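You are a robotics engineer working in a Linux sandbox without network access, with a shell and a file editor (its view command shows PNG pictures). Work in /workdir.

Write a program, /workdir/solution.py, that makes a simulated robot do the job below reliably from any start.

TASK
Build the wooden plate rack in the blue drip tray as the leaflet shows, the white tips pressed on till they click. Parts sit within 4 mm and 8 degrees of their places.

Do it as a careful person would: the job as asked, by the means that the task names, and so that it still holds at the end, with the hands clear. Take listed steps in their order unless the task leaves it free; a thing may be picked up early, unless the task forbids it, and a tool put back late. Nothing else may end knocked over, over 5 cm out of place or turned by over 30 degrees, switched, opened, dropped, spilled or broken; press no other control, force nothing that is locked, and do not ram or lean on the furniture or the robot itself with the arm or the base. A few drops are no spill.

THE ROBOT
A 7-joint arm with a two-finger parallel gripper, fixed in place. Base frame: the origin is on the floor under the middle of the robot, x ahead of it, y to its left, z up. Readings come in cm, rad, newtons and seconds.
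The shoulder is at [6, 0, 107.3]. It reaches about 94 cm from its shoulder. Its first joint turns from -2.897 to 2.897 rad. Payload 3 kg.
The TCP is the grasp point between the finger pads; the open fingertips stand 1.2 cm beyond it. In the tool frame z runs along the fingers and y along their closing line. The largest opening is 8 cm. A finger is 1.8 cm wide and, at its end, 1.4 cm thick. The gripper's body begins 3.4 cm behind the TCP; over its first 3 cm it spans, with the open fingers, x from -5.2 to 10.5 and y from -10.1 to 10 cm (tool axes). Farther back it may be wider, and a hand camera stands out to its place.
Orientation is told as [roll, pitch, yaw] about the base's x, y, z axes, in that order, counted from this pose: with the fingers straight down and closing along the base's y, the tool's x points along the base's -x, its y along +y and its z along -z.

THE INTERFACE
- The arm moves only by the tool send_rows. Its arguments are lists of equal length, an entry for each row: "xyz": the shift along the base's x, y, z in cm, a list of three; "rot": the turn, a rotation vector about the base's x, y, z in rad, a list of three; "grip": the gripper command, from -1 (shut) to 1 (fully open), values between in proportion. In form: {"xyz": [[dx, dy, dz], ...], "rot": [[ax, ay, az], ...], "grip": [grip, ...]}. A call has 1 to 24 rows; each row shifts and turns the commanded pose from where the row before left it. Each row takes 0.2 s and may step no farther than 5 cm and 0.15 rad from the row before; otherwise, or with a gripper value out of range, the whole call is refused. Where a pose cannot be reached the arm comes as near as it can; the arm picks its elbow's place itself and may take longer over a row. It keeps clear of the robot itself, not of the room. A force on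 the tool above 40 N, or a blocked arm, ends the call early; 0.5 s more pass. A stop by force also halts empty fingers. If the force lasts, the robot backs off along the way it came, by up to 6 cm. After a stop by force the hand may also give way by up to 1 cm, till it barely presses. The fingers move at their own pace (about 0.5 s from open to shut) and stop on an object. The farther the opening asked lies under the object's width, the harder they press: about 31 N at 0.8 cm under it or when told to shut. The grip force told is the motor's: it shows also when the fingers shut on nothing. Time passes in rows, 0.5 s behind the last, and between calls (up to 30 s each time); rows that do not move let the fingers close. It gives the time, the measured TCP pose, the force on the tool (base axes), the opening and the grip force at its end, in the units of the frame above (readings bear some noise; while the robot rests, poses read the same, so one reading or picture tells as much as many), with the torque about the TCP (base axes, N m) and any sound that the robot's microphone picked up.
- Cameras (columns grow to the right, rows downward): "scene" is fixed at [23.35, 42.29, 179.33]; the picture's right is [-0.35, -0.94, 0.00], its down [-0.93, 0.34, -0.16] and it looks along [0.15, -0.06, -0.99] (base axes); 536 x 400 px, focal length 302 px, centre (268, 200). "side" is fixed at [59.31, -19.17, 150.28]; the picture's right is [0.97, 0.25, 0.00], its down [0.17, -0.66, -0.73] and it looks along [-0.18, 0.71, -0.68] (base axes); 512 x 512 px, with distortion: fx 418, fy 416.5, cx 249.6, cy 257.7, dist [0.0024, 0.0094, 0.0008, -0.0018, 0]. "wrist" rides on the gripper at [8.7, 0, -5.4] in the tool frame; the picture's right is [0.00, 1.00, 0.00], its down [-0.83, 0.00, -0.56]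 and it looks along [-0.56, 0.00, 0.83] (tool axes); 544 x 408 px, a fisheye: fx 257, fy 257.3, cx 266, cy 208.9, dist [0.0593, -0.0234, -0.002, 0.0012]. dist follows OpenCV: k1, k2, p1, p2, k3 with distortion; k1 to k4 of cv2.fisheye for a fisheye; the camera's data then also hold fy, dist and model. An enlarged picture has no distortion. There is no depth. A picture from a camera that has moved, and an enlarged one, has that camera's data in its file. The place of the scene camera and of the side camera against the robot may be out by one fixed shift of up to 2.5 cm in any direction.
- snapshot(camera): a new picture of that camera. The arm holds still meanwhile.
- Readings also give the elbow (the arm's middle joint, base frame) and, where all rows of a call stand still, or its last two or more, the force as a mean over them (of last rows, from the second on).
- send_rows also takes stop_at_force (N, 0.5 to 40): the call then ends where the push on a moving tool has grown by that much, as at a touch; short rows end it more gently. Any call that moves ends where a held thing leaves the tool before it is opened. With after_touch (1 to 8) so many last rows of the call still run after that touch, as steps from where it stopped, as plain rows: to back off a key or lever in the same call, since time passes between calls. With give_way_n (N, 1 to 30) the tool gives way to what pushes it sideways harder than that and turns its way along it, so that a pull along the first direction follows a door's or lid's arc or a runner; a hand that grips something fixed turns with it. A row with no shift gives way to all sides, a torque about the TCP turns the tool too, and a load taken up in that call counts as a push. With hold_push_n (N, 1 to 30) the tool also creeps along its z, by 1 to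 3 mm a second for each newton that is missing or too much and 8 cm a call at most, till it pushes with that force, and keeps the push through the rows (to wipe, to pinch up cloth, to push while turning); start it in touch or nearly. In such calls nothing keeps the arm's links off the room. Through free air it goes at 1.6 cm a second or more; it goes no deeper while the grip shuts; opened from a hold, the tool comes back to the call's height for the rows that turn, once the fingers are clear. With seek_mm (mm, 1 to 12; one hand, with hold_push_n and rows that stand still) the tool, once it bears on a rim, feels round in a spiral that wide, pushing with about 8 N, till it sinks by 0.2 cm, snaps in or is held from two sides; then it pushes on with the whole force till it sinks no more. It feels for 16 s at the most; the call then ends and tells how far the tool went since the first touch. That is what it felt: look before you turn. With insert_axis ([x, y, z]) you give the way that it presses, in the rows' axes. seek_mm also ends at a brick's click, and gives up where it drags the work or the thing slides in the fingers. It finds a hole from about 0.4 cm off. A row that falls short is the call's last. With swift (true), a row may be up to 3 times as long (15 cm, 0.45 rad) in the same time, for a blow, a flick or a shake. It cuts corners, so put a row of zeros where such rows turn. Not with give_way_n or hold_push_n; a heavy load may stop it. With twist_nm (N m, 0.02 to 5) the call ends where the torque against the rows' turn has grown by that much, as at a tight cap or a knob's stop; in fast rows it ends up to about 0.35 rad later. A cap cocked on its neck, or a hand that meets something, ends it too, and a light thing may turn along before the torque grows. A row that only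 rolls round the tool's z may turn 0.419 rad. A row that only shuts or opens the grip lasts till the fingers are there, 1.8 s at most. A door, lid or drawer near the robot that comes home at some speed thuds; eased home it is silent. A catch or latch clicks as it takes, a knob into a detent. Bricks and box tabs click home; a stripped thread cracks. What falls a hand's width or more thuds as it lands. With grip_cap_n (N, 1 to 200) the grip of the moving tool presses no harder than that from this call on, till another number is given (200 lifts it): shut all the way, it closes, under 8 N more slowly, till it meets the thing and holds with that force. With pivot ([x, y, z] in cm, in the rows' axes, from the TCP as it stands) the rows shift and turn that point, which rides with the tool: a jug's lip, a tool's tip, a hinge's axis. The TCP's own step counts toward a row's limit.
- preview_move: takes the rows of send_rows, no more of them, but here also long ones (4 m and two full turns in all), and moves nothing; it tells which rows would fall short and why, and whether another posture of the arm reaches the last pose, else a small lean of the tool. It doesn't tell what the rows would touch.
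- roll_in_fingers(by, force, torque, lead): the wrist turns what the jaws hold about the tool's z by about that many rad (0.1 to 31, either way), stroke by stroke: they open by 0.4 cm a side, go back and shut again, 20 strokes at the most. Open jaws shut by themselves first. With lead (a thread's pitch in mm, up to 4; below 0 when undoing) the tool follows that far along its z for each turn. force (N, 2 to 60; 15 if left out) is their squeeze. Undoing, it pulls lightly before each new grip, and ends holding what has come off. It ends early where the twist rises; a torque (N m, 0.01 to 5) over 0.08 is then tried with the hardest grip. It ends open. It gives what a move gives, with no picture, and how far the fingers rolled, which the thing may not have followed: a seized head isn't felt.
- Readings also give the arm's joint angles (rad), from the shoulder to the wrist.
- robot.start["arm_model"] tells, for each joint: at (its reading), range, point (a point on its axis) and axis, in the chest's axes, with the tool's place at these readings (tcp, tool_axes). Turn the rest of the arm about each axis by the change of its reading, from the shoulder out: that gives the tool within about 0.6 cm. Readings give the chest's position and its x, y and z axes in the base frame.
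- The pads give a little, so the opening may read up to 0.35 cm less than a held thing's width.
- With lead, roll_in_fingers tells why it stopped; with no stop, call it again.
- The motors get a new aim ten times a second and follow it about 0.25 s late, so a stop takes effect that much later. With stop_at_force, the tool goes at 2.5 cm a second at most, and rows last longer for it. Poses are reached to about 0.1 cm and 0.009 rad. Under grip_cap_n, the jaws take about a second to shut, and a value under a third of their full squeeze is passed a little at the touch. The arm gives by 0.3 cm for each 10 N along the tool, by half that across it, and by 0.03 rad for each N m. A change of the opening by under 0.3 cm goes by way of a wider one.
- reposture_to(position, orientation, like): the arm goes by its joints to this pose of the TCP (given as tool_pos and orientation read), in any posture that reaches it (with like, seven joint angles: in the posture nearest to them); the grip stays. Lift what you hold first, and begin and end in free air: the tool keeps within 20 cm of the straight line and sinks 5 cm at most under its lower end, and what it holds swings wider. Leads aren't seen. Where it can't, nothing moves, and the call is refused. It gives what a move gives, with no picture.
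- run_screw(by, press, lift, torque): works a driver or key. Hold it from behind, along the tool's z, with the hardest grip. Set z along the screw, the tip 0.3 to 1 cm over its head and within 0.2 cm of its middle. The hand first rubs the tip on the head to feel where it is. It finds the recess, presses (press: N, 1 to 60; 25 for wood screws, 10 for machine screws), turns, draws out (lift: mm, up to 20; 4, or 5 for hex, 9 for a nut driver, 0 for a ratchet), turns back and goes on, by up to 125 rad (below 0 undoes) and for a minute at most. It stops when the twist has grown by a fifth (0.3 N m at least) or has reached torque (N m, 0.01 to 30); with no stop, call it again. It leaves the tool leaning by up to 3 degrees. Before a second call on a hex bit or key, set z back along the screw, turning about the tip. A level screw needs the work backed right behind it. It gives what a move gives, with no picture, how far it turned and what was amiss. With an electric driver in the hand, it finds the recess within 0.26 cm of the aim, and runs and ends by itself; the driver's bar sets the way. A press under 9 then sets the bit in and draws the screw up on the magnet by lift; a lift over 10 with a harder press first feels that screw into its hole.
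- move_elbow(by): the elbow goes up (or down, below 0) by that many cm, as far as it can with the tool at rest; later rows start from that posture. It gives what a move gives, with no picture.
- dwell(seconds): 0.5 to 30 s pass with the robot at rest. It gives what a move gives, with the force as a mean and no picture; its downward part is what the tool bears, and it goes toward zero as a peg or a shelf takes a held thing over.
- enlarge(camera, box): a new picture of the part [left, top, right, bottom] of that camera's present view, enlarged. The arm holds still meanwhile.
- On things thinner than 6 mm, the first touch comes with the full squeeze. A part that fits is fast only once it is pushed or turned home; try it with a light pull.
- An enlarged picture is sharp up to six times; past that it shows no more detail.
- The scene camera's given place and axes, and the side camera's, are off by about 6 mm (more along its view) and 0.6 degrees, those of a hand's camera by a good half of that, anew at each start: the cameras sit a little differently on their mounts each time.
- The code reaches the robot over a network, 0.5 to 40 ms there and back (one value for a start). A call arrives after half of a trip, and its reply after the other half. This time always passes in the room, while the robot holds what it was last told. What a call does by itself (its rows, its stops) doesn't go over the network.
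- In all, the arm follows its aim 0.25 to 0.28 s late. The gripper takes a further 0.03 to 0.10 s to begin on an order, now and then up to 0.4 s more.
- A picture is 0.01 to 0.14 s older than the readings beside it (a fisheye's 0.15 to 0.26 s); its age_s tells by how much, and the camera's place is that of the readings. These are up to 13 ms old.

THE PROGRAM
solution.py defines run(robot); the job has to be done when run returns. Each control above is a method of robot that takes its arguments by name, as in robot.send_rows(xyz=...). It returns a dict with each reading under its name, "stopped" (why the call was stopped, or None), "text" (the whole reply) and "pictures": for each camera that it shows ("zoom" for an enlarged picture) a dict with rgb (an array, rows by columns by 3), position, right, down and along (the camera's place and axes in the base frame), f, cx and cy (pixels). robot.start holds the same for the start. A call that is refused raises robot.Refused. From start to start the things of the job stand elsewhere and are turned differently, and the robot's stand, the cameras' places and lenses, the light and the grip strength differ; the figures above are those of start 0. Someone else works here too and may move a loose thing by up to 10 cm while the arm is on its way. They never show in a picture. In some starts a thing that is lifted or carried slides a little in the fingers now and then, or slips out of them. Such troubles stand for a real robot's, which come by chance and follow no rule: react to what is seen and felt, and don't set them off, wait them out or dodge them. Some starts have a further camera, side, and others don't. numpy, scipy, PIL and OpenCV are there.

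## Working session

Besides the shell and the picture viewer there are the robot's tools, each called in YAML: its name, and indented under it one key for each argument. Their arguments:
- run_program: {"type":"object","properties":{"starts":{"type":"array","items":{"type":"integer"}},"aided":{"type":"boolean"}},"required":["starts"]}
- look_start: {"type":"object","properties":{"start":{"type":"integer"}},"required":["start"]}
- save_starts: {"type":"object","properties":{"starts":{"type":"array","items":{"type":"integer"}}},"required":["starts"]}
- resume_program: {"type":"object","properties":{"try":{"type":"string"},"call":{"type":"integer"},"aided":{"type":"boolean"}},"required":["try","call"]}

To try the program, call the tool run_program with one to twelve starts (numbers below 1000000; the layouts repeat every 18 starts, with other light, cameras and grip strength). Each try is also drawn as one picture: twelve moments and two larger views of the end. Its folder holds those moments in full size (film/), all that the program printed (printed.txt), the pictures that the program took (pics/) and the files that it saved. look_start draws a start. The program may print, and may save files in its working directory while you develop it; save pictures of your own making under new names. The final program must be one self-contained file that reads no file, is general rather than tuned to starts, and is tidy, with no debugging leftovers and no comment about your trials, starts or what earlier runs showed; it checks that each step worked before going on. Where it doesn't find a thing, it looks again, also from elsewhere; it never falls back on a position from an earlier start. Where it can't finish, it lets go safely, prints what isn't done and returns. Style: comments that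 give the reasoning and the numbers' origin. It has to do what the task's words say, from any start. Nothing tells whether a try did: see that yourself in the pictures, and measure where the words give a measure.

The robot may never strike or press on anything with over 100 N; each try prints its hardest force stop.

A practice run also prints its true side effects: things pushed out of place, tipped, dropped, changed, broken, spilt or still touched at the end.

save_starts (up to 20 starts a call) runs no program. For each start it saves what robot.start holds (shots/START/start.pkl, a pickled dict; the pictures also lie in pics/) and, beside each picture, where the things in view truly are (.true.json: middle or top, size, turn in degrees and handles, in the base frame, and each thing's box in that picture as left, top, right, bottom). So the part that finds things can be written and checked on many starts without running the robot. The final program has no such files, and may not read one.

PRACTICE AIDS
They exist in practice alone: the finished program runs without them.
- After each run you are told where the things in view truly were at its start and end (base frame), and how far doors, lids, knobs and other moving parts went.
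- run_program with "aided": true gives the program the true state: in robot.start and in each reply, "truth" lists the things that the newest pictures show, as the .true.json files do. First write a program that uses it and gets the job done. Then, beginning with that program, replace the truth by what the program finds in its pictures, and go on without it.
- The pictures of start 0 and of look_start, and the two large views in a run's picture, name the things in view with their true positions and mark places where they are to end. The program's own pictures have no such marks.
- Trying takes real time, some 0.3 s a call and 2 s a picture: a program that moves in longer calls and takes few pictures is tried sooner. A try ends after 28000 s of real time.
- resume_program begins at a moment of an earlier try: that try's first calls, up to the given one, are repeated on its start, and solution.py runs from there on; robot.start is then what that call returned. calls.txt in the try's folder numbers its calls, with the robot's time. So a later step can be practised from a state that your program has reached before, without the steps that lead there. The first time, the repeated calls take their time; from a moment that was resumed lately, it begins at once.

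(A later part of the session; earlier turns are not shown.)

```bash
cd /workdir; cat src/i_hands.py
```

```text
# ---------------------------------------------------------------------------------------------
# Picking and placing

class Place:
    """Where a part is to go: at a spot on its hosts, or in the base frame if it has none.

    A host is a thing, or another place and so the part in that. depth is how far the part sinks in.
    """

    def __init__(self, name, kind, under, spot, depth=0.0, quarters=0):
        self.name, self.kind, self.under, self.spot, self.depth = name, kind, under, spot, depth
        self.rest = rolled(kind, quarters) if quarters else Pose()
        self.part = None

    @property
    def hosts(self):
        return [host.part if isinstance(host, Place) else host for host in self.under]

    def pose(self):
        if len(self.hosts) == 2:  # a rail goes from pin to pin
            left, right = (host.pose(self.spot) for host in self.hosts)
            return flat(*(left + right) / 2, np.arctan2(*(right - left)[1::-1]))
        return (self.hosts[0].pose if self.hosts else Pose()) * flat(*self.spot) * self.rest


def least_turn(a, b):
    """The least turn that takes the direction a to b."""
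    axis = np.cross(a, b)
    return rot(unit(axis) * np.arctan2(np.linalg.norm(axis), a @ b))


GIVE = 0.03  # cm along the tool for each N, from the data sheet
JAWS = box(-0.9, 0.9, -4, 4, -3.4, 1.2)  # the room between the fingers, into which a held part has to reach


class Hands:
    """Takes parts and puts them down, by sight and by touch."""

    def __init__(self, robot):
        self.robot = robot
        self.arm = Arm(robot)
        self.scene = Scene(robot, self.arm)
        self.reserve = 0.25  # the room that a plan keeps for a grip that comes out a little off
        self.has_missed = False  # whether the held part has missed a place, which may have moved it in the fingers

    def site(self, part, pose, things=None, reserve=None):
        reserve = self.reserve if reserve is None else reserve
        return Site(self.arm, self.scene.bench, things or self.scene.things, part, pose, reserve)

    def plan(self, part, *poses, limit=np.inf):
        """choose_grip for a part that is to be held at all these poses."""
        return choose_grip(part.kind, [(self.site(part, pose), pose) for pose in poses], limit)

    # ----- moving

    def hang(self, hand):
        """How far the hand, or what it holds, reaches under the TCP."""
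        arm = self.arm
        points = corners_of(sum(hand_solids(arm.opening), []))
        swing = 0.0
        if arm.held:
            points = np.vstack([points, arm.seat(corners_of(arm.held.solids))])
            if arm.held.kind in BARS:  # held off its middle, it may dip at one end
                swing = np.clip(4 * (np.hypot(*arm.seat.inv().p[:2]) - 1), 0, 10)
        return swing - (points @ hand.R[2]).min()

    def above(self, hand):
        """The pose over this one at which the hand and its load pass over all things."""
        tops = [t.corners()[:, 2].max() for t in self.scene.things if t.kind != "leaflet" and t is not self.arm.held]
        top = max(tops + [self.scene.bench.top + STAND_FLOOR + PEG_H])
        return hand.raised(max(top + self.hang(hand) + 2.5 - hand.p[2], 0))

    def travel(self, goal):
        """Goes up, across and to rest over the goal."""
        start = self.above(self.arm.pose)
        self.scene.fly(self.above(goal), start if start.p[2] > self.arm.pose.p[2] + 0.5 else None)

    def feel_down(self, goal, force, fine):
        """Goes to the goal and gives up at a touch; over the last `fine` cm at 1 cm a second."""
        arm = self.arm
        if fine and arm.pose.p[2] - goal.p[2] > fine + 0.3:
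            if not arm.move(goal.raised(fine), step=0.5, stop_at_force=force):
                return False
        return arm.move(goal, step=0.2 if fine else 0.5, rest=1 if fine else 3, stop_at_force=force)

    def lower(self, goal, fine=0.0):
        """Goes down to the goal through what should be free air. False if it isn't."""
        # The jolt of starting can pass for a touch; a real one comes again at the same height.
        height = np.inf
        while not self.feel_down(goal, 5, fine):
            note("touch", goal.local(self.arm.pose.p), self.arm.reply["contact_force"])
            if self.arm.pose.p[2] > height - 0.3:
                return False
            height = self.arm.pose.p[2]
        return True

    # ----- picking

    def sight(self, part, view):
        """Measures a part that is to be picked. False if it isn't where it was."""
        scene = self.scene
        if part.home and part.home.kind in ("stand", "tray"):
            scene.measure(part.home, [view])
        if part.kind in BARS:
            scan_along(part, [view], scene.things)
        if part.kind in RODS and not part.quarters:
            share, count = scene.measure_rod(part, [view])
        else:
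            share, count = scene.measure(part, [view], 0.1 if part.home else 0.2)
        note("sight", part.kind, share, count)
        return matches(part, share, count)

    def reach_for(self, part, goal):
        """Brings the open hand over the part, for a grip that also serves at goal()."""
        arm, scene = self.arm, self.scene
        for _ in range(5):
            _, grip, hand, opening = self.plan(part, part.pose, goal())
            if grip is None:
                raise Cramped(f"there is no way to take the {part.kind}")
            before, arm.opening = part.pose, opening
            self.travel(hand)
            view = scene.snapshot()
            scene.refresh(view)
            seen, moved = self.sight(part, view), part.gone_from(before) > 1.5
            if seen and not moved:
                hand = part.pose * before.inv() * hand
                if np.isfinite(self.site(part, part.pose, reserve=0).judge(hand, grip, part.pose)[0]):
                    return grip, hand
            elif not moved:
                self.look_for(part)
        if part.kind in RODS:
            raise Lost(part, "is not in its hole")
        raise Trouble(f"the {part.kind} does not stay in sight")

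    def approach(self, part, goal):
        """Brings the fingers to the part. Returns the grip and the hand's pose for it."""
        arm = self.arm
        grip, hand = self.reach_for(part, goal)
        note("pick", part.kind, grip.pose.p, hand_angles(hand), arm.opening, arm.slack(hand), arm.twist(hand))
        near = hand.raised(part.corners()[:, 2].max() + 2.4 - hand.p[2])
        if not (arm.move(Pose((*near.p[:2], arm.pose.p[2]), near.R)) and self.lower(near)):
            raise Trouble(f"the hand touched something over the {part.kind}")
        # A last look from close by, since a loose thing may be moved at any time.
        before = part.pose
        if not self.sight(part, self.scene.snapshot()) or part.gone_from(before) > 0.8:
            raise Trouble(f"the {part.kind} is no longer where it was")
        note("near", before.local(part.pose.p), rotvec(before.R.T @ part.pose.R)[2])
        near, hand = (part.pose * before.inv() * pose for pose in (near, hand))
        # Round a lying rod, the fingertips may just touch the bench.
        if not (arm.trim(near, 0.08) and (self.lower(hand, 0.6) or arm.pose.p[2] < hand.p[2] + 0.15)):
            raise Trouble(f"the hand touched something on its way to the {part.kind}")
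        return grip, hand

    def pick(self, part, goal):
        arm = self.arm
        grip, hand = self.approach(part, goal)
        opening = arm.opening
        arm.grip(0.0)
        note("grip", arm.width, arm.reply["grasp_force"], arm.reply["contact_force"], hand.local(arm.pose.p))
        if abs(arm.width - grip.width + 0.1) > 0.35:
            arm.grip(opening)
            raise Trouble(f"the fingers did not close on the {part.kind}")
        part.pose = min(alike(part.kind, part.pose), key=lambda pose: np.abs((pose * grip.pose).R - hand.R).sum())
        if grip.span > grip.width:  # the fingers have squared it up
            square = np.cross(hand.R[:, 1], part.pose.R[:, 1])
            turn = least_turn(part.pose.R[:, 2], unit(square * (square @ part.pose.R[:, 2])))
            part.pose = Pose(part.centre, turn) * Pose(-part.centre) * part.pose
        # The fingers have centred the part between them.
        seat = arm.pose.inv() * part.pose
        seat.p[1] = hand.local(part.pose.p)[1]
        part.settle_on(None)
        arm.hold(part, seat)
        self.has_missed = False

    def look_for(self, part):
        """Looks round for a part, or for what it stands in, that is not where it was."""
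        scene, root = self.scene, part
        if part.quarters:
            raise Lost(part, "is not where it lay")
        while root.home:
            root = root.home
        self.travel(self.arm.pose)
        views = []
        for twist in (0.0, 1.2, -1.2):
            views.append(scene.view_from(scene.station(root.pose.p, 34, 0.2, twist)))
            if scene.follow(root, views):
                note("followed", root.kind, root.pose.p)
                return
        if root.kind in ("tray", "stand"):
            raise Trouble(f"the {root.kind} is not to be seen")
        raise Lost(root, "is not where it was")

    def look_round(self, point, thing=None):
        """Views of a point on the bench from three sides; enlarged, if they are to show one thing."""
        scene, views = self.scene, []
        self.travel(self.arm.pose)
        for twist in (-1.5, 0.0, 1.5):
            scene.fly(scene.station(np.append(point[:2], scene.bench.top), 32, 0.35, twist))
            views.append(scene.enlarge(np.vstack([thing.corners() + 2, thing.corners() - 2])) if thing
                         else scene.snapshot())
        return views

    def recover(self, part):
        """Looks for a lost part: where it was last known, then all over the bench. True if it is found."""
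        scene = self.scene
        self.arm.opening = 8.0  # wide open, the fingers hide the least
        for point in (part.centre, *scene.tray.pose([(0, -4, 0), (-28, -4, 0), (28, -4, 0)])):
            views = self.look_round(point)
            scene.refresh(views[1])  # the fall may have shifted something else
            if scene.seek(part, views, point) and scene.seek(part, self.look_round(part.centre, part), part.centre):
                if part.kind == "rail" and part.quarters % 2:
                    self.tell_flanks(part)
                note("recovered", part.kind, part.quarters, part.centre, part.pose.R[2])
                scene.lost.remove(part)
                scene.things.append(part)
                return True
        part.settle_on(None)
        print(f"The lost {part.kind} is not to be seen.")
        return False

    def tell_flanks(self, rail):
        """Finds out which way the holes of a rail on its side face. They show only from low down."""
        scene, middle = self.scene, rail.centre
        ways = rail.pose, Pose(middle, rot(UP * np.pi)) * Pose(-middle) * rail.pose
        near, far = sorted(ways, key=lambda pose: pose.R[:, 2] @ self.arm.outward(middle))
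        twist = wrap(np.arctan2(*-near.R[1::-1, 2]) - self.arm.bearing(middle))
        view = scene.view_from(scene.station(middle, 26, 0.0, twist))
        shades = view.sample(view.project(near([(x, 0, RAIL_H) for x in np.linspace(-9, 9, 9)]))[None])[0, :, 0]
        note("flank", shades[1::2].mean() - shades[::2].mean())
        # From here, the holes are 0.5 darker than the wood between them; its figure gives under 0.05.
        rail.pose = near if shades[1::2].mean() - shades[::2].mean() > 0.15 else far

    def stroke(self, part, poses):
        """Presses the shut fingertips on a part with some 5 N, goes through the poses and finds the part anew."""
        arm, start = self.arm, poses[0]
        arm.opening = 0.0
        self.travel(start)
        if not (self.lower(start.raised(0.6)) and arm.trim(start.raised(0.6))):
            raise Trouble("the hand touched something over a fallen part")
        self.feel_down(start.raised(-0.5), 2.5, 9)
        sink = arm.pose.p[2] - start.p[2] - 5 * GIVE
        note("stroke", sink)
        arm.move(start.raised(sink), rest=1)
        arm.move(*[pose.raised(sink) for pose in poses[1:]], step=0.4, rest=1, stop_at_force=20)
        self.scene.lose(part)
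        if not self.recover(part):
            raise Trouble(f"the {part.kind} has gone out of sight")

    def straighten(self, rod, views):
        """Stands a rod of the rack upright if the views show that it leans in its hole. True if it did lean."""
        arm, upright, top = self.arm, rod.pose, rod.family()[-1]
        leans = matches(rod, *self.scene.measure_rod(rod, views)) and rod.gone_from(upright) > 0.4
        note("leans", leans, rod.gone_from(upright))
        try:
            if leans:
                _, hand = self.approach(top, lambda: top.pose)
                opening = arm.opening
                arm.grip(0.0)
                arm.move(upright * rod.pose.inv() * hand, step=0.2, rest=2, stop_at_force=10)
                arm.grip(opening)
        finally:
            rod.move_to(upright)
        return leans

    # ----- placing

    def check_seat(self, views):
        """Measures how the held part sits in the fingers: as gripped, slid down, or also turned.

        True if one of these matches the pictures.
        """
        arm, part = self.arm, self.arm.held
        tool, results = views[-1].tool, []
        level = Pose(tool.p, tool.R @ rot((0, hand_angles(tool)[1], 0)).T)  # its z points down

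        def try_way(slide, turn, spread, penalty):
            part.pose = tool * Pose(R=rot((0, turn, 0))) * arm.seat.shifted(-slide * tool.R[2])
            if not results or distance_to(tool.local(part.points()), JAWS) < 0.1:
                share, count = locate(Freedom([part], level, spread), views, self.scene.things)
                # A way that puts an end out of sight escapes a test, and so counts for less.
                share *= min(count / max(results[0][2], 1), 1) ** 0.25 if results else 1
                results.append((share - penalty * (0.3 if self.has_missed else 1), tool.inv() * part.pose, count))

        # One camera hardly tells depth, so a freer fit has to match clearly better to be believed.
        try_way(0, 0, (0.08, 0.03, 0.08, 0.005, 0.01, 0.01), 0.0)
        try_way(0, 0, (0.5, 0.03, 0.7, 0.005, 0.12, 0.01), 0.12)
        if part.kind == "foot" and arm.width < 1:  # held by a pin, it can also turn about that
            try_way(0, 0, (0.1, 0.03, 0.5, 0.005, 0.04, 0.12), 0.09)
        slides = 0.35 * np.arange(-4 * (part.kind in RODS), 10)  # a rim can push a rod up
        for slide in slides[slides != 0]:
            try_way(slide, 0, (0.08, 0.03, 0.15, 0.005, 0.01, 0.01), 0.06)
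        # A rod that is rightly fitted mostly matches by over 0.8. One that has met a rim may have turned far.
        if part.kind in RODS and (self.has_missed or max(result[0] for result in results) < 0.8):
            for slide, turn in itertools.product(slides, np.linspace(-0.6, 0.6, 9)):
                try_way(slide, turn, (0.15, 0.03, 0.12, 0.005, 0.04, 0.01), 0.11)
        if part.kind in RODS and abs(arm.seat.R[2, 2]) < 0.7:  # held across the pads' corners, it swings easily
            level.p = (tool * arm.seat)(UP * arm.seat.inv().p[2])
            try_way(0, 0, (0.05, 0.03, 0.05, 0.005, 0.14, 0.01), 0.03)
        share, seat, _ = max(results, key=lambda result: result[0])
        note("seat", part.kind, [(r[0], r[1].p - arm.seat.p, rotvec(r[1].R @ arm.seat.R.T)[1]) for r in (results[0], (share, seat))], _, len(results))
        arm.hold(part, seat if share > MATCH else arm.seat)
        return share > MATCH

    def present_grip(self):
        grip = Grip((0, 0, 0), 0, 0, self.arm.width + 0.1)
        grip.pose = self.arm.seat.inv()
        return grip

    def hand_for(self, pose):
        """The best pose of the hand that puts the held part there, and the opening to let go with."""
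        part = self.arm.held
        _, hand, opening = self.site(part, pose, reserve=0).best(self.present_grip(), pose)
        if hand is None:
            raise Trouble(f"the {part.kind} cannot be put down as it is held")
        return hand, opening

    def aim(self, pose):
        """The pose of the hand nearest to the present one that puts the held part there."""
        arm, part = self.arm, self.arm.held
        now = arm.pose * arm.seat
        if part.kind in ROUND and not quarters_of(part.kind, pose):
            pose = Pose(pose.p, least_turn(now.R[:, 2], pose.R[:, 2]) @ now.R)
        else:
            pose = max(alike(part.kind, pose), key=lambda p: (p.R * now.R).sum())
        return pose * arm.seat.inv()

    def measure_hosts(self, place, views):
        """True if all that the part is to go into shows where it was."""
        old = [host.pose for host in place.hosts]  #!
        shares = [self.scene.measure_well(host, views) for host in place.hosts]
        note("host", [(h.kind, s, o.local(h.pose.p), rotvec(o.R.T @ h.pose.R)) for h, s, o in zip(place.hosts, shares, old)])
        return all(share >= MATCH or count < 12 for share, count in shares)

    def carry_to(self, place):
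        """Brings the held part over its place, as that lies now. Returns the opening to let go with."""
        scene = self.scene
        for _ in range(4):
            before = place.pose()
            hand, opening = self.hand_for(before)
            self.travel(hand)
            view = scene.snapshot()
            scene.refresh(view)
            if np.linalg.norm(place.pose().p - before.p) > 1.0:
                continue
            if place.hosts and place.hosts[0].home:  # each push shifts the light tray a little
                scene.measure(scene.tray, [view])
            if self.measure_hosts(place, [view]):
                return opening
            self.look_for(place.hosts[0])
        raise Trouble(f"the place of the {place.name} does not stay in sight")

    def hover(self, over):
        """Brings the held part to rest at this pose of the hand. After a touch it backs off and returns False."""
        arm = self.arm
        if arm.pose.p[2] > over.p[2]:
            clear = arm.move(Pose((*over.p[:2], arm.pose.p[2]), over.R)) and self.lower(over)
        else:
            clear = arm.move(arm.pose.raised(over.p[2] - arm.pose.p[2]), over, step=1.0, rest=3)
        if not clear:
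            arm.move(arm.pose.raised(2.0), step=1.0, rest=3)
        return clear

    def line_up(self, place):
        """Measures part and place close together. Returns the hand's pose with the part seated."""
        arm, scene, part = self.arm, self.scene, self.arm.held
        for _ in range(3):
            # From 2 cm over the mouth, the camera sees past the part's lower end into it.
            seat, clear = arm.seat, self.hover(self.aim(place.pose()).raised(place.depth + 2.0))
            around = place.pose()([(x, y, 0) for x in (-2.5, 2.5) for y in (-2.5, 2.5)])
            pads = arm.pose((0, 0, -2.2 * (part.kind in RODS)))  # a rod's upper end shows between them
            views = [scene.snapshot() if part.kind in BARS else scene.enlarge(np.vstack([part.corners(), around, pads]))]
            if not self.check_seat(views) and place.depth:
                raise Trouble(f"the {part.kind} does not sit in the fingers as it should")
            if part.gone_from(arm.pose * seat) < 0.9:  # after a longer slide it hides the mouth, or has touched
                break
        if not clear:
            raise Trouble(f"the {part.kind} touched something over its place")
        if not self.measure_hosts(place, views):
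            raise Trouble(f"the place of the {place.name} is not where it was")
        return self.aim(place.pose())

    def push(self, hand, force):
        """Lowers the part till it bears with this force. Returns how far it stays over its seat."""
        arm = self.arm
        self.feel_down(hand.raised(-0.7 - 2 * GIVE * force), force, 9)
        note("down", force, arm.pose.p - hand.p, arm.reply["contact_force"], rotvec(arm.pose.R @ hand.R.T))
        return arm.pose.p[2] - hand.p[2]

    def feel_round(self, radius):
        """Bears on the rim with some 7 N and goes round a small circle, so that the part drops in."""
        middle = self.arm.pose.raised(-7 * GIVE)
        circle = [middle.shifted(radius * np.array([np.cos(a), np.sin(a), 0])) for a in np.arange(11) * np.pi / 5]
        self.arm.move(*circle, middle, rest=1)

    def insert(self, hand, place, radius):
        """Sets the part into its place. True if it is home."""
        arm = self.arm
        mouth = hand.raised(place.depth + 0.4)
        arm.move(mouth.raised(1.2))
        if self.lower(mouth):
            arm.trim(mouth, 0.06)
        note("mouth", mouth.local(arm.pose.p), rotvec(arm.pose.R @ mouth.R.T), arm.reply["contact_force"])
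        if not place.depth:
            return abs(self.push(hand, 4)) < 0.6
        # A foot that misses its channel stands 0.4 high on a rib; the others stay higher still.
        home = 0.25 if place.kind == "foot" else 0.45
        arm.sounds = ""
        short = self.push(hand, 10)
        if short > home:
            self.feel_round(radius)
            short = self.push(hand, 14)
        if place.kind == "tip":
            for force in (16, 24, 34):
                if "snap" not in arm.sounds and short > -0.9:
                    short = self.push(hand, force)
            return "snap" in arm.sounds
        return -0.8 < short < home  # deeper than that, it has gone past its place

    def put(self, place):
        """Puts the held part at the place and lets go."""
        arm, part = self.arm, self.arm.held
        opening = self.carry_to(place)
        for radius in (0.12, 0.2, 0.3):
            if self.insert(self.line_up(place), place, radius):
                break
            self.has_missed = True
        else:
            raise Trouble(f"the {place.name} did not go in")
        pose = self.aim(place.pose()) * arm.seat
        if arm.reply["contact_force"][2] > 5:
            arm.move(arm.pose.raised(GIVE * arm.reply["contact_force"][2]))
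        arm.hold(None)
        arm.grip(opening)
        part.pose = pose
        part.settle_on(place.hosts[0] if place.hosts else None)
        self.travel(arm.pose)
```

```bash
cd /workdir; cat src/j_job.py
```

```text
# ---------------------------------------------------------------------------------------------
# The job

TRIES = 6


def lay_out(tray):
    """The places of all parts, in the leaflet's order."""
    sides = ("left", "right")
    feet = [Place(f"{side} foot", "foot", [tray], (x, 0, TRAY_FLOOR), TRAY_WALL - TRAY_FLOOR)
            for side, x in zip(sides, (-FOOT_X, FOOT_X))]
    rails = [Place(f"{row} rail", "rail", feet, (0, y, FOOT_H), PIN_H)
             for row, y in (("front", FRONT_PIN_Y), ("back", BACK_PIN_Y))]
    dowels = [Place(f"dowel {k + 1} of the {rail.name}", "dowel", [rail], hole, RAIL_HOLE)
              for rail in rails[::-1] for k, hole in enumerate(HOLES["rail"])]
    pegs = [Place(f"{side} peg", "peg", [foot], HOLES["foot"][0], FOOT_HOLE) for side, foot in zip(sides, feet)]
    tips = [Place(f"{side} tip", "tip", [peg], SHOULDER, SPIGOT_H) for side, peg in zip(sides, pegs)]
    cup = Place("cup", "cup", [tray], (0, RING_Y, TRAY_FLOOR), RING_TOP - TRAY_FLOOR)
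    return feet + rails + dowels + pegs + tips + [cup]


class Job(Hands):
    def __init__(self, robot):
        super().__init__(robot)
        self.places = []

    @property
    def drawn(self):
        """How far the hand has moved the tray from where it stood."""
        return (self.scene.tray.pose.p - self.scene.tray_home) * (1, 1, 0)

    # ----- making room

    def spots(self, part, taken):
        """Places at which a part can be set aside, the handiest first. Cells in `taken` stay free."""
        scene, bench = self.scene, self.scene.bench
        if part.kind in RODS:
            for stand, hole in scene.free_holes("stand"):
                if not bench.read(taken, stand.pose(hole)):
                    yield Place(part.kind, part.kind, [stand], hole, STAND_H - STAND_FLOOR)
        elif part.kind == "cup" or not part.quarters:
            yield from self.bench_spots(part, 0, taken)
        if part.quarters:
            yield from self.bench_spots(part, part.quarters, taken)

    def bench_spots(self, part, quarters, taken):
        """The spots on the bench for a part that is to lie turned by these quarters."""
        scene, bench = self.scene, self.scene.bench
        gaps = bench.gaps(taken | bench.covered([t for t in scene.things if t is not part and t.kind != "leaflet"]))
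        half = np.abs(rolled(part.kind, quarters).R @ part.solids[0][1])
        radius = half[:2].min()
        spine = np.linspace(-1, 1, 13)[:, None] * (*(half[:2] - 0.6 * radius) * (half[:2] > radius), 0)
        radius += 1.0 * bool(quarters)  # for a foot's pins, and to roll in
        grid = bench.chart.points(0)[::4, ::4].reshape(-1, 3)
        distance = np.linalg.norm(grid - part.pose.p, axis=1)
        # Standing a part up takes a low, tilted hand.
        room, reach = (7.0, 64) if part.kind in ROLLERS and part.quarters else (2.6, 72)
        stretch = np.maximum(np.linalg.norm((grid - self.arm.shoulder)[:, :2], axis=1) - reach, 0)
        step = 7.5 if part.kind in BARS else 60 if quarters else 360
        yaws, costs = np.radians(np.arange(0, 180 if part.kind == "rail" else 360, step)) + scene.tray.pose.yaw, []
        for yaw in yaws:
            points = grid[:, None] + spine @ rot(UP * yaw).T
            edge, gap = (bench.read(m, points).min(1) - radius for m in (bench.room, gaps))
            cost = 0.1 * distance + 0.4 * stretch + np.maximum(room - gap, 0) + np.maximum(2.0 - edge, 0)
            costs.append(np.where((edge > 0.8) & (gap > 0.8), cost, np.inf))
        costs = np.array(costs)
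        for _ in range(60):
            turn, cell = np.unravel_index(costs.argmin(), costs.shape)
            if not np.isfinite(costs[turn, cell]):
                return
            yield Place(part.kind, part.kind, [], (*grid[cell], yaws[turn]), quarters=quarters)
            similar = np.abs(wrap(yaws - yaws[turn])) < 0.35, np.linalg.norm(grid - grid[cell], axis=1) < 5
            costs[np.ix_(*similar)] = np.inf

    def onward(self, part, pose, goal):
        """The cost of going on from a spot: to the goal, or first to standing the part up."""
        if not quarters_of(part.kind, pose):
            return self.plan(part, pose, goal or pose)[0]
        if part.kind in BARS:
            return self.plan_roll(part, pose)[0]
        # A rod or the cup is stood up by taking it with the hand tilted one way and tilting that the other way.
        site = self.site(part, pose)
        steep = [grip for grip in grips(part.kind, 1) if is_fair(grip.pose) and grip.pose.p[2] > 0.7 * DOWEL_H]
        return 15 + min(grip.cost + site.best(grip, pose)[0] for grip in steep)

    def find_spot(self, part, goal, taken):
        """A spot that the part can be brought to, and from there on to the goal."""
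        found = []
        for spot in self.spots(part, self.scene.bench.covered([]) if taken is None else taken):
            pose = spot.pose()
            if part is self.arm.held:
                cost = self.site(part, pose, reserve=0.1).best(self.present_grip(), pose)[0]
            else:
                cost = self.plan(part, part.pose, pose)[0]
            if np.isfinite(cost):
                cost += self.onward(part, pose, goal)
            if np.isfinite(cost):
                found.append((cost + 0.5 * len(found), spot))
                if len(found) == 4:
                    break
        if not found:
            raise Cramped(f"there is no room to set the {part.kind} aside")
        note("spot", part.kind, [f[0] for f in found])
        return min(found, key=lambda f: f[0])[1]

    def set_aside(self, part, goal=None, taken=None):
        spot = self.find_spot(part, goal, taken)
        if part is not self.arm.held:
            self.pick(part, spot.pose)
        self.put(spot)

    def free_up(self, part):
        """Sets aside the neighbour that keeps the hand from the part, or else drags the part clear."""
        scene = self.scene
        movable = [t for t in scene.all(*BARS, *RODS, "tip", "cup") if t is not part and not self.is_built_in(t)]
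        for other in sorted(movable, key=lambda t: np.linalg.norm(t.pose.p - part.pose.p))[:4]:
            site = self.site(part, part.pose, [t for t in scene.things if t is not other])
            if choose_grip(part.kind, [(site, part.pose)])[1] and self.plan(other, other.pose)[1]:
                with contextlib.suppress(Cramped):  # there is no spot for a rod while both stands are full
                    return self.set_aside(other, taken=scene.bench.gaps(scene.bench.covered([part])) < 7)
        hands = self.plan_drag(part)
        if not hands:
            self.look_for(part)  # the next try is to start from a fresh look
            raise Cramped(f"there is no way to take the {part.kind}")
        self.stroke(part, hands)

    def plan_drag(self, part):
        """The poses of the hand that drag a low part, under the fingertips, to where it can be taken; or None."""
        if not (part.quarters or part.kind == "rail"):
            return None
        bench, solid, start = self.scene.bench, part.solids[0], part.pose
        site, best, axis = self.site(part, start), (np.inf, None), start.R[:, solid[1].argmax()]
        beside = site.points[site.points[:, 2] > part.corners()[:, 2].min() + 0.15]
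        gap = min(distance_to(start.local(beside), solid), 0.3) - 0.05
        top, bearing = part.centre + UP * (np.abs(start.R[2]) @ solid[1]), np.arctan2(axis[1], axis[0])
        # The fingertips lie across a round part and so keep it from rolling; a bar takes them any way round.
        turns = np.arange(16) * np.pi / 8
        kinds = ((0, -4, 4, -7, 7), turns, TILTS) if part.kind in BARS else ((0,), turns[::8], TILTS[:9])
        presses = [Grip(top + by * axis, bearing + turn, tilt, 0.0, abs(by), top[2])
                   for by, turn, tilt in itertools.product(*kinds)]
        costs = np.array([press.cost + site.judge(press.pose, SHUT, start)[0] for press in presses])
        presses = [presses[k] for k in costs.argsort()[:20]]
        for far, turn in itertools.product((2.0, 3.5, 5.0, 8.0, 11.0), turns[::2]):
            way = np.outer(np.linspace(0, far, 9), rot(UP * (bearing + turn))[:, 0])
            if (far > best[0] or min(distance_to(start.shifted(by).local(beside), solid) for by in way) < gap
                    or bench.read(bench.room, part.points() + way[-1]).min() < 0.8):
                continue
            costs = [press.cost + max(site.judge(press.pose.shifted(by), SHUT, start.shifted(by))[0] for by in way[::4])
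                     for press in presses]
            hand = presses[np.argmin(costs)].pose
            cost = far + min(costs)
            cost += self.plan(part, start.shifted(way[-1]))[0] if cost < best[0] else 0
            if cost < best[0]:
                best = cost, [hand, hand.shifted(way[-1])]
        note("drag", part.kind, best[0], best[1] and (best[1][1].p - best[1][0].p, hand_angles(best[1][0])))
        return best[1]

    def plan_roll(self, part, pose):
        """The cheapest (cost, poses of the hand) to tip a bar that lies at this pose a quarter turn toward upright.

        The tilted fingertips press on its leading top edge and follow that edge's arc. Part way
        round, the bar's lower edge skids back, and it lies on its next face about 1.3 cm further on.
        """
        bench, (middle, half, _) = self.scene.bench, part.solids[0]
        axis, best, lean = pose.R[:, half.argmax()], (np.inf, None), 0.25
        height = 2 * np.abs(pose.R[2]) @ half
        if abs(axis[2]) > 0.04 or abs(pose(middle)[2] - height / 2 - bench.top) > 0.25:
            return best
        gaps = bench.gaps(bench.covered([t for t in self.scene.things if t is not part and t.kind != "leaflet"]))
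        site, body = self.site(part, pose), pose(surface(part.kind)[surface(part.kind)[:, 2] <= 2 * half[2]])
        for way in (unit(np.cross(axis, UP)), unit(np.cross(UP, axis))):
            landing = body + 1.6 * way
            is_free = bench.read(gaps, landing).min() > 0 and bench.read(bench.room, landing).min() >= 0.6
            if way @ pose.R[:, 2] > 0.5 or not is_free:
                continue
            for by, side in itertools.product((-2.6, 3.6) if part.kind == "foot" else (0, -4, 4), (1, -1)):
                pivot = pose(middle) + by * axis + way * (np.abs(way @ pose.R) @ half) - UP * height / 2
                R = hand_pose(pivot, np.arctan2(*(side * way)[1::-1]), side * lean).R
                onward = np.cross(UP, way)  # the bar turns about this
                # At first the edge touches the tips' flat 0.35 from its rear; then that rear touches the bar's top.
                hands = [Pose(pivot + rot(onward * a) @ UP * height - rot(onward * max(a, lean)) @ way * 0.35
                              + rot(onward * lean) @ (0.9 * way + 1.2 * UP), R) for a in np.linspace(0, 1.05, 22)]
                cost = 0.2 * abs(by) + max(site.judge(hand, SHUT, pose)[0] for hand in hands[::10])
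                if cost < best[0]:
                    best = cost, hands
        return best

    def sweep(self, shift):
        """The cells that the tray passes over on a shift, and the loose things that are in its way."""
        tray, bench = self.scene.tray, self.scene.bench
        swept = bench.covered([Thing("tray", tray.pose.shifted(k * shift)) for k in np.linspace(0, 1, 6)])
        gaps, before = bench.gaps(swept), bench.gaps(bench.covered([tray]))

        def in_way(thing):
            now, then = (bench.read(grid, thing.points()) for grid in (before, gaps))
            # A finger has to fit between the tray and a loose rail. What gets no nearer is not in the way.
            wanted = min(2.0 if thing.kind == "rail" else 0.6, now.min() - 0.3)
            return then.min() < wanted or (now[then == 0] > 0.4).any()

        return swept, [t for t in self.scene.all(*LOOSE) if t.home is None and in_way(t)]

    def plan_shift(self, needs):
        """The shift of the tray that makes the needs, each (kind, pose), easiest to reach; or None."""
        scene, tray = self.scene, self.scene.tray
        fixed = [t for t in scene.things if t.kind in ("tray", "leaflet", "stand") or t.home]
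        start, best = tray.pose, (np.inf, None)
        for y, x in itertools.product(-np.arange(12.0), (0, -2, 2, -4, 4)):
            shift = start.R @ (x, y, 0)
            # Sliding is a step that can fail, so it has to save about 0.3 rad of tilt at each need.
            # Drawn sideways by its ring, the tray tends to swing round behind it.
            cost = (3 + 0.3 * abs(y) + 0.8 * abs(x)) * bool(x or y)
            if cost >= best[0]:
                continue
            swept, in_way = self.sweep(shift)
            if shift.any() and ((scene.bench.room[swept] == 0).mean() > 0.01 or any(t.kind == "stand" for t in in_way)):
                continue
            cost += 4 * len(in_way)
            tray.move_to(start.shifted(shift))
            for kind, pose in needs:
                pose = pose.shifted(shift)
                cost += choose_grip(kind, [(self.site(Thing(kind, pose), pose, fixed), pose)])[0]
            tray.move_to(start)
            if cost < best[0]:
                best = cost, shift
        note("shift", best)
        return best[1]

    def clear_way(self, shift):
        """Sets aside what the tray would meet on this shift."""
        swept, in_way = self.sweep(shift)
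        taken = self.scene.bench.gaps(swept) < 1.3
        for thing in in_way:
            if not any(thing not in self.sweep(shift)[1] or self.prepare(thing, None, taken) for _ in range(5)):
                raise Cramped(f"the {thing.kind} stays in the tray's way")

    def slide_tray(self, shift):
        """Clears the way and slides the tray over the bench, with the fingertips inside its ring.

        Squeezed from outside, the round ring could shoot out of the fingers.
        """
        arm, scene, tray = self.arm, self.scene, self.scene.tray
        self.clear_way(shift)
        before = tray.pose
        _, start = self.approach(scene.ring, lambda: scene.ring.pose.shifted(shift))
        if np.linalg.norm(tray.pose.p - before.p) > 1.0:
            raise Trouble("the tray is no longer where it was")
        play = 0.6 * unit(shift)  # of the fingers in the ring
        # The pull bends the hand up or down by some 0.3 cm, so its height is set anew at each 1.2 cm.
        for share in np.linspace(0, 1, int(np.linalg.norm(shift) / 1.2) + 3)[1:]:
            went = arm.move(start.shifted(share * (shift + play)), step=0.3, stop_at_force=20)
            note("  slide", arm.pose.p - start.p, arm.reply["contact_force"])
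            # The laden tray slides with under 10 N, so 20 N means that it has met something.
            if not went or np.linalg.norm(arm.reply["contact_force"]) > 20:
                break
        note("slid", arm.pose.p - start.p, shift, arm.reply["contact_force"])
        arm.move(arm.pose.shifted(-play), rest=1)
        slid = (arm.pose.p - start.p) * (1, 1, 0)
        tray.move_to(tray.pose.shifted(slid))
        self.travel(arm.pose)
        view = scene.snapshot()
        # The ring is about where the hand left it, but the tray may have turned about it.
        old = tray.pose  #!
        locate(Freedom([tray, *tray.riders], scene.ring.pose, (0.4, 0.4, 0, 0, 0, 0.06)), [view], scene.things)
        if not matches(tray, *scene.measure(tray, [view])):
            home = scene.tray_home  # it stays, since nobody else has moved the tray
            self.look_for(tray)
            scene.tray_home = home
        scene.refresh(view)
        note("tray after", old.local(tray.pose.p), tray.pose.yaw - old.yaw)
        if np.linalg.norm(slid - shift) > 1.0:
            raise Trouble("the tray did not slide all the way")

    def make_room(self, place):
        """Draws the tray nearer if the place, or a dowel's in a rail, is hard to reach."""
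        pose = place.pose()
        needs = [(place.kind, pose)]
        if place.kind == "rail":
            needs += [("dowel", pose * flat(*hole)) for hole in HOLES["rail"][::4]]
        shift = self.plan_shift(needs)
        if shift is not None and shift.any():
            self.slide_tray(shift)

    def return_tray(self):
        """Pushes the tray back to 2.5 cm from where it stood; the front holes stay in easy reach there."""
        if np.linalg.norm(self.drawn) > 3.6:
            self.slide_tray(2.5 * unit(self.drawn) - self.drawn)

    # ----- one part

    def is_built_in(self, part):
        return any(part is place.part for place in self.places)

    def choose(self, place):
        """The free part that is easiest to bring to the place, and whether one grip will do."""
        free = [t for t in self.scene.all(place.kind) if not self.is_built_in(t)]
        if not free:
            raise Trouble(f"no {place.kind} is left in sight")
        # What has fallen goes first if it can be taken, since it may lie in the way.
        free = [t for t in free if t.quarters and self.plan(t, t.pose)[1]] or free
        goal, tray = place.pose(), self.scene.tray.pose.p
        # Of two rails, the one next to the tray goes first: that frees the way for the tray.
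        costs = [self.plan(t, t.pose, goal)[0] + (1.0 if t.kind == "rail" else 0.05) * np.linalg.norm(
            np.cross(t.pose.p - tray, t.pose.R[:, 0]) if t.kind == "rail" else t.pose.p - goal.p) for t in free]
        if np.isfinite(min(costs)):
            return free[np.argmin(costs)], True
        return min(free, key=lambda t: self.plan(t, t.pose)[0]), False

    def prepare(self, part, goal, taken=None):
        """One step toward a state in which a single grip takes the part to the goal. True if it is set aside."""
        hands = part.kind in BARS and part.quarters and self.plan_roll(part, part.pose)[1]
        if hands:
            self.stroke(part, hands)
        elif self.plan(part, part.pose)[1]:
            self.set_aside(part, goal, taken)
            return True
        else:
            self.free_up(part)
        return False

    def bring(self, place):
        arm = self.arm
        if arm.held:  # after a failed try, a fresh grip gives a known seat
            self.set_aside(arm.held, place.pose())
            if place.kind == "tip":  # and the try may have left the peg leaning
                self.is_in_place(place.hosts[0], [])
        for part in list(self.scene.lost):  # also one that is not needed yet: it may lie in the way
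            self.recover(part)
        goal = place.pose()
        if not np.isfinite(self.plan(Thing(place.kind, goal), goal)[0]):
            self.make_room(place)
        elif place.name == "back rail":
            with contextlib.suppress(Cramped):  # here the shift only makes things easier
                self.make_room(place)
        for _ in range(8):
            part, at_once = self.choose(place)
            if at_once:
                break
            self.prepare(part, place.pose())
        self.pick(part, place.pose)
        self.put(place)
        if not self.is_in_place(part, [self.scene.snapshot()]):
            raise Lost(part, f"does not show as the {place.name}")
        place.part = part

    def shows_in_place(self, part, views):
        put = part.pose
        if part.kind == "foot" and not part.riders:
            scan_along(part, views, self.scene.things)
        share, count = self.scene.measure_well(part, views)
        note("after", part.kind, share, count, put.local(part.pose.p), rotvec(put.R.T @ part.pose.R)[2])
        # A picture may err by 0.3 cm, and a bar has as much play at its ends.
        there = matches(part, share, count) and part.gone_from(put) < (0.7 if part.kind in BARS else 0.45)
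        if part.kind in ROUND or not there:  # a hole tells a place better than a picture does
            part.move_to(put)
        return there

    def is_in_place(self, part, views):
        """True if the part shows where it was put: in these views, or else in close-ups from three sides."""
        if self.shows_in_place(part, views):
            return True
        rod = part.home if part.kind == "tip" else part
        for _ in range(3):
            views = self.look_round(part.pose.p, rod)
            self.scene.measure(self.scene.tray, views, 0.3)
            if not (rod.kind in RODS and self.straighten(rod, views)):
                return self.shows_in_place(part, views)
        return False

    def attempt(self, step, *arguments):
        """Does a step; after trouble it goes clear and tries again."""
        self.reserve = 0.25
        for tried in range(TRIES):
            try:
                if tried and self.scene.bench:
                    self.travel(self.arm.pose)
                return step(*arguments)
            except (Trouble, self.robot.Refused) as trouble:
                print(f"Trouble: {trouble}.")
                note("TROUBLE", trouble)
                if isinstance(trouble, Lost):
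                    self.scene.lose(trouble.part)
                elif isinstance(trouble, Cramped):
                    self.reserve *= 0.4
        raise GivenUp

    # ----- the leaflet's steps

    def build(self):
        self.attempt(self.scene.survey)
        self.places = lay_out(self.scene.tray)
        for place in self.places:
            note("=====", place.name, self.arm.reply["clock"])
            self.attempt(self.bring, place)
            if place.name.startswith("dowel 5"):
                with contextlib.suppress(GivenUp):  # the rack can be built wherever the tray stands
                    self.attempt(self.return_tray)

    def let_go(self):
        """Puts down what the hand still holds: at a free spot if it can, else on what is under it."""
        arm = self.arm
        with contextlib.suppress(GivenUp):
            self.attempt(lambda: arm.held and self.set_aside(arm.held))
        if arm.held:
            self.lower(arm.pose.raised(self.scene.bench.top + self.hang(arm.pose) - arm.pose.p[2]))
            arm.hold(None)
            arm.grip(arm.width + 1)

    def inspect(self):
        """Looks at the rack from three sides. Returns the names of the parts that are not in it."""
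        views = self.look_round(self.scene.tray.pose.p)
        self.scene.measure(self.scene.tray, views)
        return [place.name for place in self.places if not (place.part and self.is_in_place(place.part, views))]

    def work(self):
        """Builds as much as it can and ends with the hand empty and high. Returns what is not done."""
        with contextlib.suppress(GivenUp):
            self.build()
        if not self.places:
            return ["the whole rack"]
        for step in (self.let_go, self.return_tray):
            with contextlib.suppress(GivenUp):
                self.attempt(step)
        missing = ["the tray's return"] * int(np.linalg.norm(self.drawn) > 5)
        try:
            return self.attempt(self.inspect) + missing
        except GivenUp:
            return [place.name for place in self.places if not place.part] + missing + ["the last check"]


def run(robot):
    missing = Job(robot).work()
    print("Not done: " + ", ".join(missing) + "." if missing else "The rack is built.")
```

```bash
cd /workdir; for s in 198 205; do echo == $s; awk '/===== right tip/{f=1} f' runs/033_start$s/notes.txt | cut -c1-260 | head -40; done
```

```text
== 198
579 ===== right tip 1267.80
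581 sight tip 0.45 67.00
581 pick tip [0.000 0.000 1.68] [-2.88 0.50 -0.000] 3.40 3.03 2.20
585 sight tip 0.57 67.00
585 near [0.086 0.12 0.000] 0.00
589 grip 1.49 39.50 (-0.10 0.50 -0.10) [-0.001 0.018 -0.034]
592 host ((peg (0.51 139.00) [-0.026 -0.004 -0.000] [0.000 0.000 -0.000]))
595 seat tip ((0.81 [0.049 0.005 0.021] -0.00) (0.81 [0.049 0.005 0.021] -0.00)) 39.00 5
595 host ((peg (0.91 119.00) [-0.10 0.070 -0.000] [-0.000 0.000 -0.000]))
597 mouth [0.010 0.042 -0.023] [-0.001 0.003 -0.000] (-0.20 1.10 -0.90)
598    extra {'heard': 'snap'}
598 down 10 [-0.019 0.037 -0.095] (0.80 0.30 2.20) [0.001 0.002 -0.001]
601 after tip 0.38 67.00 [-0.074 0.55 -0.000] 0.00
608 leans False 0.09
608 after tip 0.60 204.00 [-0.011 0.54 -0.000] 0.00
608 TROUBLE the tip does not show as the right tip
616 guess 0.45 193.00 0 [53.64 43.40 86.54] [-0.000 -0.000 1.00]
630 guess 0.52 200.00 0 [53.68 43.42 86.54] [-0.000 -0.000 1.00]
645 guess 0.00 0.00 0 [53.95 42.94 86.54] [-0.000 -0.000 1.00]
653 guess 0.44 153.00 0 [53.67 43.39 86.54] [-0.000 -0.000 1.00]
653   start 0 True 0.17 [75.22 16.00 74.74]
653 guess 0.24 202.00 0 [75.21 16.07 74.74] [0.000 0.000 1.00]
660 TROUBLE no tip is left in sight
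668 guess 0.40 193.00 0 [53.65 43.41 86.54] [-0.000 -0.000 1.00]
682 guess 0.51 200.00 0 [53.66 43.43 86.54] [-0.000 -0.000 1.00]
697 guess 0.00 0.00 0 [53.95 42.94 86.54] [-0.000 -0.000 1.00]
697   start 0 True 0.11 [37.69 55.08 75.14]
697 guess 0.19 77.00 0 [37.67 55.14 75.14] [0.000 0.000 1.00]
705 guess 0.43 160.00 0 [53.65 43.40 86.54] [-0.000 -0.000 1.00]
705   start 0 True 0.17 [75.31 16.17 74.74]
705 guess 0.28 202.00 0 [75.33 16.23 74.74] [0.000 0.000 1.00]
712 TROUBLE no tip is left in sight
720 guess 0.41 193.00 0 [53.66 43.42 86.54] [-0.000 -0.000 1.00]
734 guess 0.49 200.00 0 [53.68 43.44 86.54] [-0.000 -0.000 1.00]
749 guess 0.00 0.00 0 [53.95 42.94 86.54] [-0.000 -0.000 1.00]
749   start 0 True 0.12 [37.52 55.13 75.14]
749 guess 0.10 55.00 0 [37.47 55.07 75.14] [0.000 0.000 1.00]
757 guess 0.43 157.00 0 [53.66 43.39 86.54] [-0.000 -0.000 1.00]
757   start 0 True 0.15 [75.13 15.99 74.74]
757 guess 0.24 202.00 0 [75.05 15.98 74.74] [0.000 0.000 1.00]
== 205
553 ===== right tip 1304.80
556 sight tip 0.53 67.00
556 pick tip [0.000 0.000 1.68] [-2.70 0.50 0.000] 3.40 2.14 3.16
560 sight tip 0.57 67.00
560 near [0.022 -0.071 0.000] 0.00
564 SLIDE tip 0.85
565 grip 1.40 43.30 (0.30 0.30 -0.80) [-0.006 -0.056 -0.004]
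568 host ((peg (0.42 139.00) [-0.16 -0.071 0.000] [0.000 0.000 -0.000]))
571 seat tip ((0.36 [-0.041 -0.006 -0.039] -0.00) (0.74 [-0.33 -0.027 0.69] -0.00)) 39.00 5
571 host ((peg (0.92 84.00) [-0.023 -0.001 -0.000] [0.000 0.000 0.000]))
574 mouth [-0.054 -0.015 -0.002] [-0.004 -0.004 0.001] (0.30 0.80 0.50)
575    extra {'heard': 'snap'}
575 down 10 [0.15 0.023 -0.025] (0.50 0.30 1.10) [-0.003 -0.006 -0.000]
578 after tip 0.40 67.00 [-0.21 -0.53 0.000] 0.00
585 leans False 0.25
585 after tip 0.63 204.00 [0.18 -0.56 0.000] 0.00
585 TROUBLE the tip does not show as the right tip
593 guess 0.47 189.00 0 [63.70 -1.63 86.53] [-0.000 0.000 1.00]
600   start 0 True 0.16 [64.09 -7.54 74.73]
600 guess 0.21 83.00 0 [64.03 -7.52 74.73] [0.000 0.000 1.00]
607 guess 0.58 178.00 0 [63.78 -1.59 86.53] [-0.000 0.000 1.00]
607   start 0 True 0.15 [60.82 -4.84 74.73]
607 guess 0.18 176.00 0 [60.81 -4.85 74.73] [0.000 0.000 1.00]
615   start 0 True 0.18 [63.99 -7.45 74.73]
615 guess 0.21 82.00 0 [64.01 -7.52 74.73] [0.000 0.000 1.00]
622 guess 0.00 0.00 0 [63.43 -1.08 86.53] [-0.000 0.000 1.00]
630 guess 0.51 199.00 0 [63.63 -1.60 86.53] [-0.000 0.000 1.00]
637   start 0 True 0.18 [64.07 -7.45 74.73]
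637 guess 0.20 86.00 0 [64.07 -7.45 74.73] [0.000 0.000 1.00]
637 TROUBLE no tip is left in sight
645 guess 0.48 191.00 0 [63.71 -1.64 86.53] [-0.000 0.000 1.00]
652   start 0 True 0.16 [63.99 -7.32 74.73]
652 guess 0.21 93.00 0 [64.00 -7.34 74.73] [0.000 0.000 1.00]
659 guess 0.54 179.00 0 [63.76 -1.58 86.53] [-0.000 0.000 1.00]
659   start 0 True 0.13 [63.86 25.67 75.13]
659 guess 0.34 97.00 0 [63.88 25.65 75.13] [0.000 0.000 1.00]
667   start 0 True 0.18 [64.02 -7.39 74.73]
667 guess 0.20 88.00 0 [64.02 -7.37 74.73] [0.000 0.000 1.00]
674 guess 0.00 0.00 0 [63.43 -1.08 86.53] [-0.000 0.000 1.00]
682 guess 0.48 199.00 0 [63.63 -1.61 86.53] [-0.000 0.000 1.00]
```

```bash
cd /workdir; cat mont.py; ls runs/033_start198/o0{59,60}*.jpg runs/033_start205/o05[678]*.jpg; grep -n "right peg" -A14 runs/033_start198/notes.txt | cut -c1-240;  grep -n "right peg" -A14 runs/033_start205/notes.txt | cut -c1-240
```

```text
import sys,cv2,numpy as np
def mont(files,out,cols=3,size=None):
    ims=[cv2.imread(f) if isinstance(f,str) else f for f in files]
    if size: ims=[cv2.resize(i,None,fx=size/max(i.shape[:2]),fy=size/max(i.shape[:2]),interpolation=cv2.INTER_AREA) for i in ims]
    h=max(i.shape[0] for i in ims); w=max(i.shape[1] for i in ims)
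    cols=min(cols,len(ims))
    rows=(len(ims)+cols-1)//cols
    o=np.zeros((rows*h,cols*w,3),np.uint8)
    for k,i in enumerate(ims):
        i=i.copy()
        if isinstance(files[k],str): cv2.putText(i,files[k].split('/')[-1][:-4],(4,14),0,0.5,(0,0,255),1)
        o[k//cols*h:k//cols*h+i.shape[0],k%cols*w:k%cols*w+i.shape[1]]=i
    cv2.imwrite(out,o)
if __name__=='__main__':
    mont(sys.argv[4:],sys.argv[1],int(sys.argv[2]),int(sys.argv[3]))
runs/033_start198/o0592.jpg
runs/033_start198/o0595.jpg
runs/033_start198/o0601.jpg
runs/033_start198/o0604.jpg
runs/033_start198/o0606.jpg
runs/033_start198/o0608.jpg
runs/033_start205/o0560.jpg
runs/033_start205/o0568.jpg
runs/033_start205/o0571.jpg
runs/033_start205/o0578.jpg
runs/033_start205/o0581.jpg
runs/033_start205/o0583.jpg
runs/033_start205/o0585.jpg
runs/033_start205/o0589.jpg
370:532 ===== right peg 1188.40
371-534 sight peg 0.63 135.00
372-534 pick peg [0.000 0.000 9.90] [0.54 0.000 0.000] 2.80 9.72 0.07
373-537 sight peg 0.66 133.00
374-537 near [0.045 0.062 0.000] 0.00
375-541 SLIDE peg 2.03
376-542 grip 0.83 39.40 (-0.50 -1.00 -0.70) [0.045 0.016 0.009]
377-544 host ((foot (0.77 93.00) [0.001 0.36 0.000] [-0.000 -0.000 0.003]))
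378-547 seat peg ((0.60 [-0.015 -0.078 -0.027] -0.00) (0.79 [0.062 -0.095 2.03] 0.01)) 119.00 141
379-549 seat peg ((0.87 [-0.011 -0.000 0.001] -0.00) (0.87 [-0.011 -0.000 0.001] -0.00)) 120.00 9
380-549 host ((foot (0.83 76.00) [-0.024 0.036 0.000] [-0.000 -0.000 0.000]))
381-553 mouth [-0.035 -0.024 -0.023] [0.002 0.003 0.000] (0.60 0.50 -0.30)
382-554 down 10 [0.072 0.12 -0.017] (-0.80 -0.10 1.10) [-0.007 -0.001 0.000]
383-557 after peg 0.63 137.00 [-0.003 0.034 0.000] 0.00
384-557 ===== left tip 1233.10
367:504 ===== right peg 1222.00
368-506 sight peg 0.72 135.00
369-506 pick peg [0.000 0.000 9.90] [-0.37 0.000 0.000] 2.80 23.29 0.00
370-509 sight peg 0.71 133.00
371-509 near [0.018 -0.011 0.000] 0.00
372-513 SLIDE peg 2.04
373-514 grip 0.61 43.40 (0.00 0.50 2.20) [-0.023 -0.005 -0.11]
374-516 host ((foot (0.73 93.00) [-0.011 0.13 0.000] [0.000 0.000 -0.003]))
375-519 seat peg ((0.59 [0.034 0.013 0.069] 0.00) (0.78 [-0.027 0.019 2.03] -0.00)) 102.00 139
376-521 seat peg ((0.87 [-0.035 -0.005 -0.006] -0.00) (0.87 [-0.035 -0.005 -0.006] -0.00)) 103.00 9
377-521 host ((foot (0.85 76.00) [-0.054 0.022 -0.000] [-0.000 -0.000 0.000]))
378-523 mouth [0.018 -0.004 -0.023] [-0.002 -0.004 0.001] (1.20 0.10 -0.20)
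379-524 down 10 [0.062 -0.002 0.013] (0.50 -0.20 0.70) [-0.002 -0.006 0.001]
380-527 after peg 0.67 137.00 [-0.060 -0.017 -0.000] 0.00
381-527 ===== left tip 1263.70
```

```bash
cd /workdir; python3 mont.py m.png 3 520 runs/033_start198/o0{595,604,606,608}.jpg runs/033_start205/o0{583,585}.jpg
```

```text
(no output)
```

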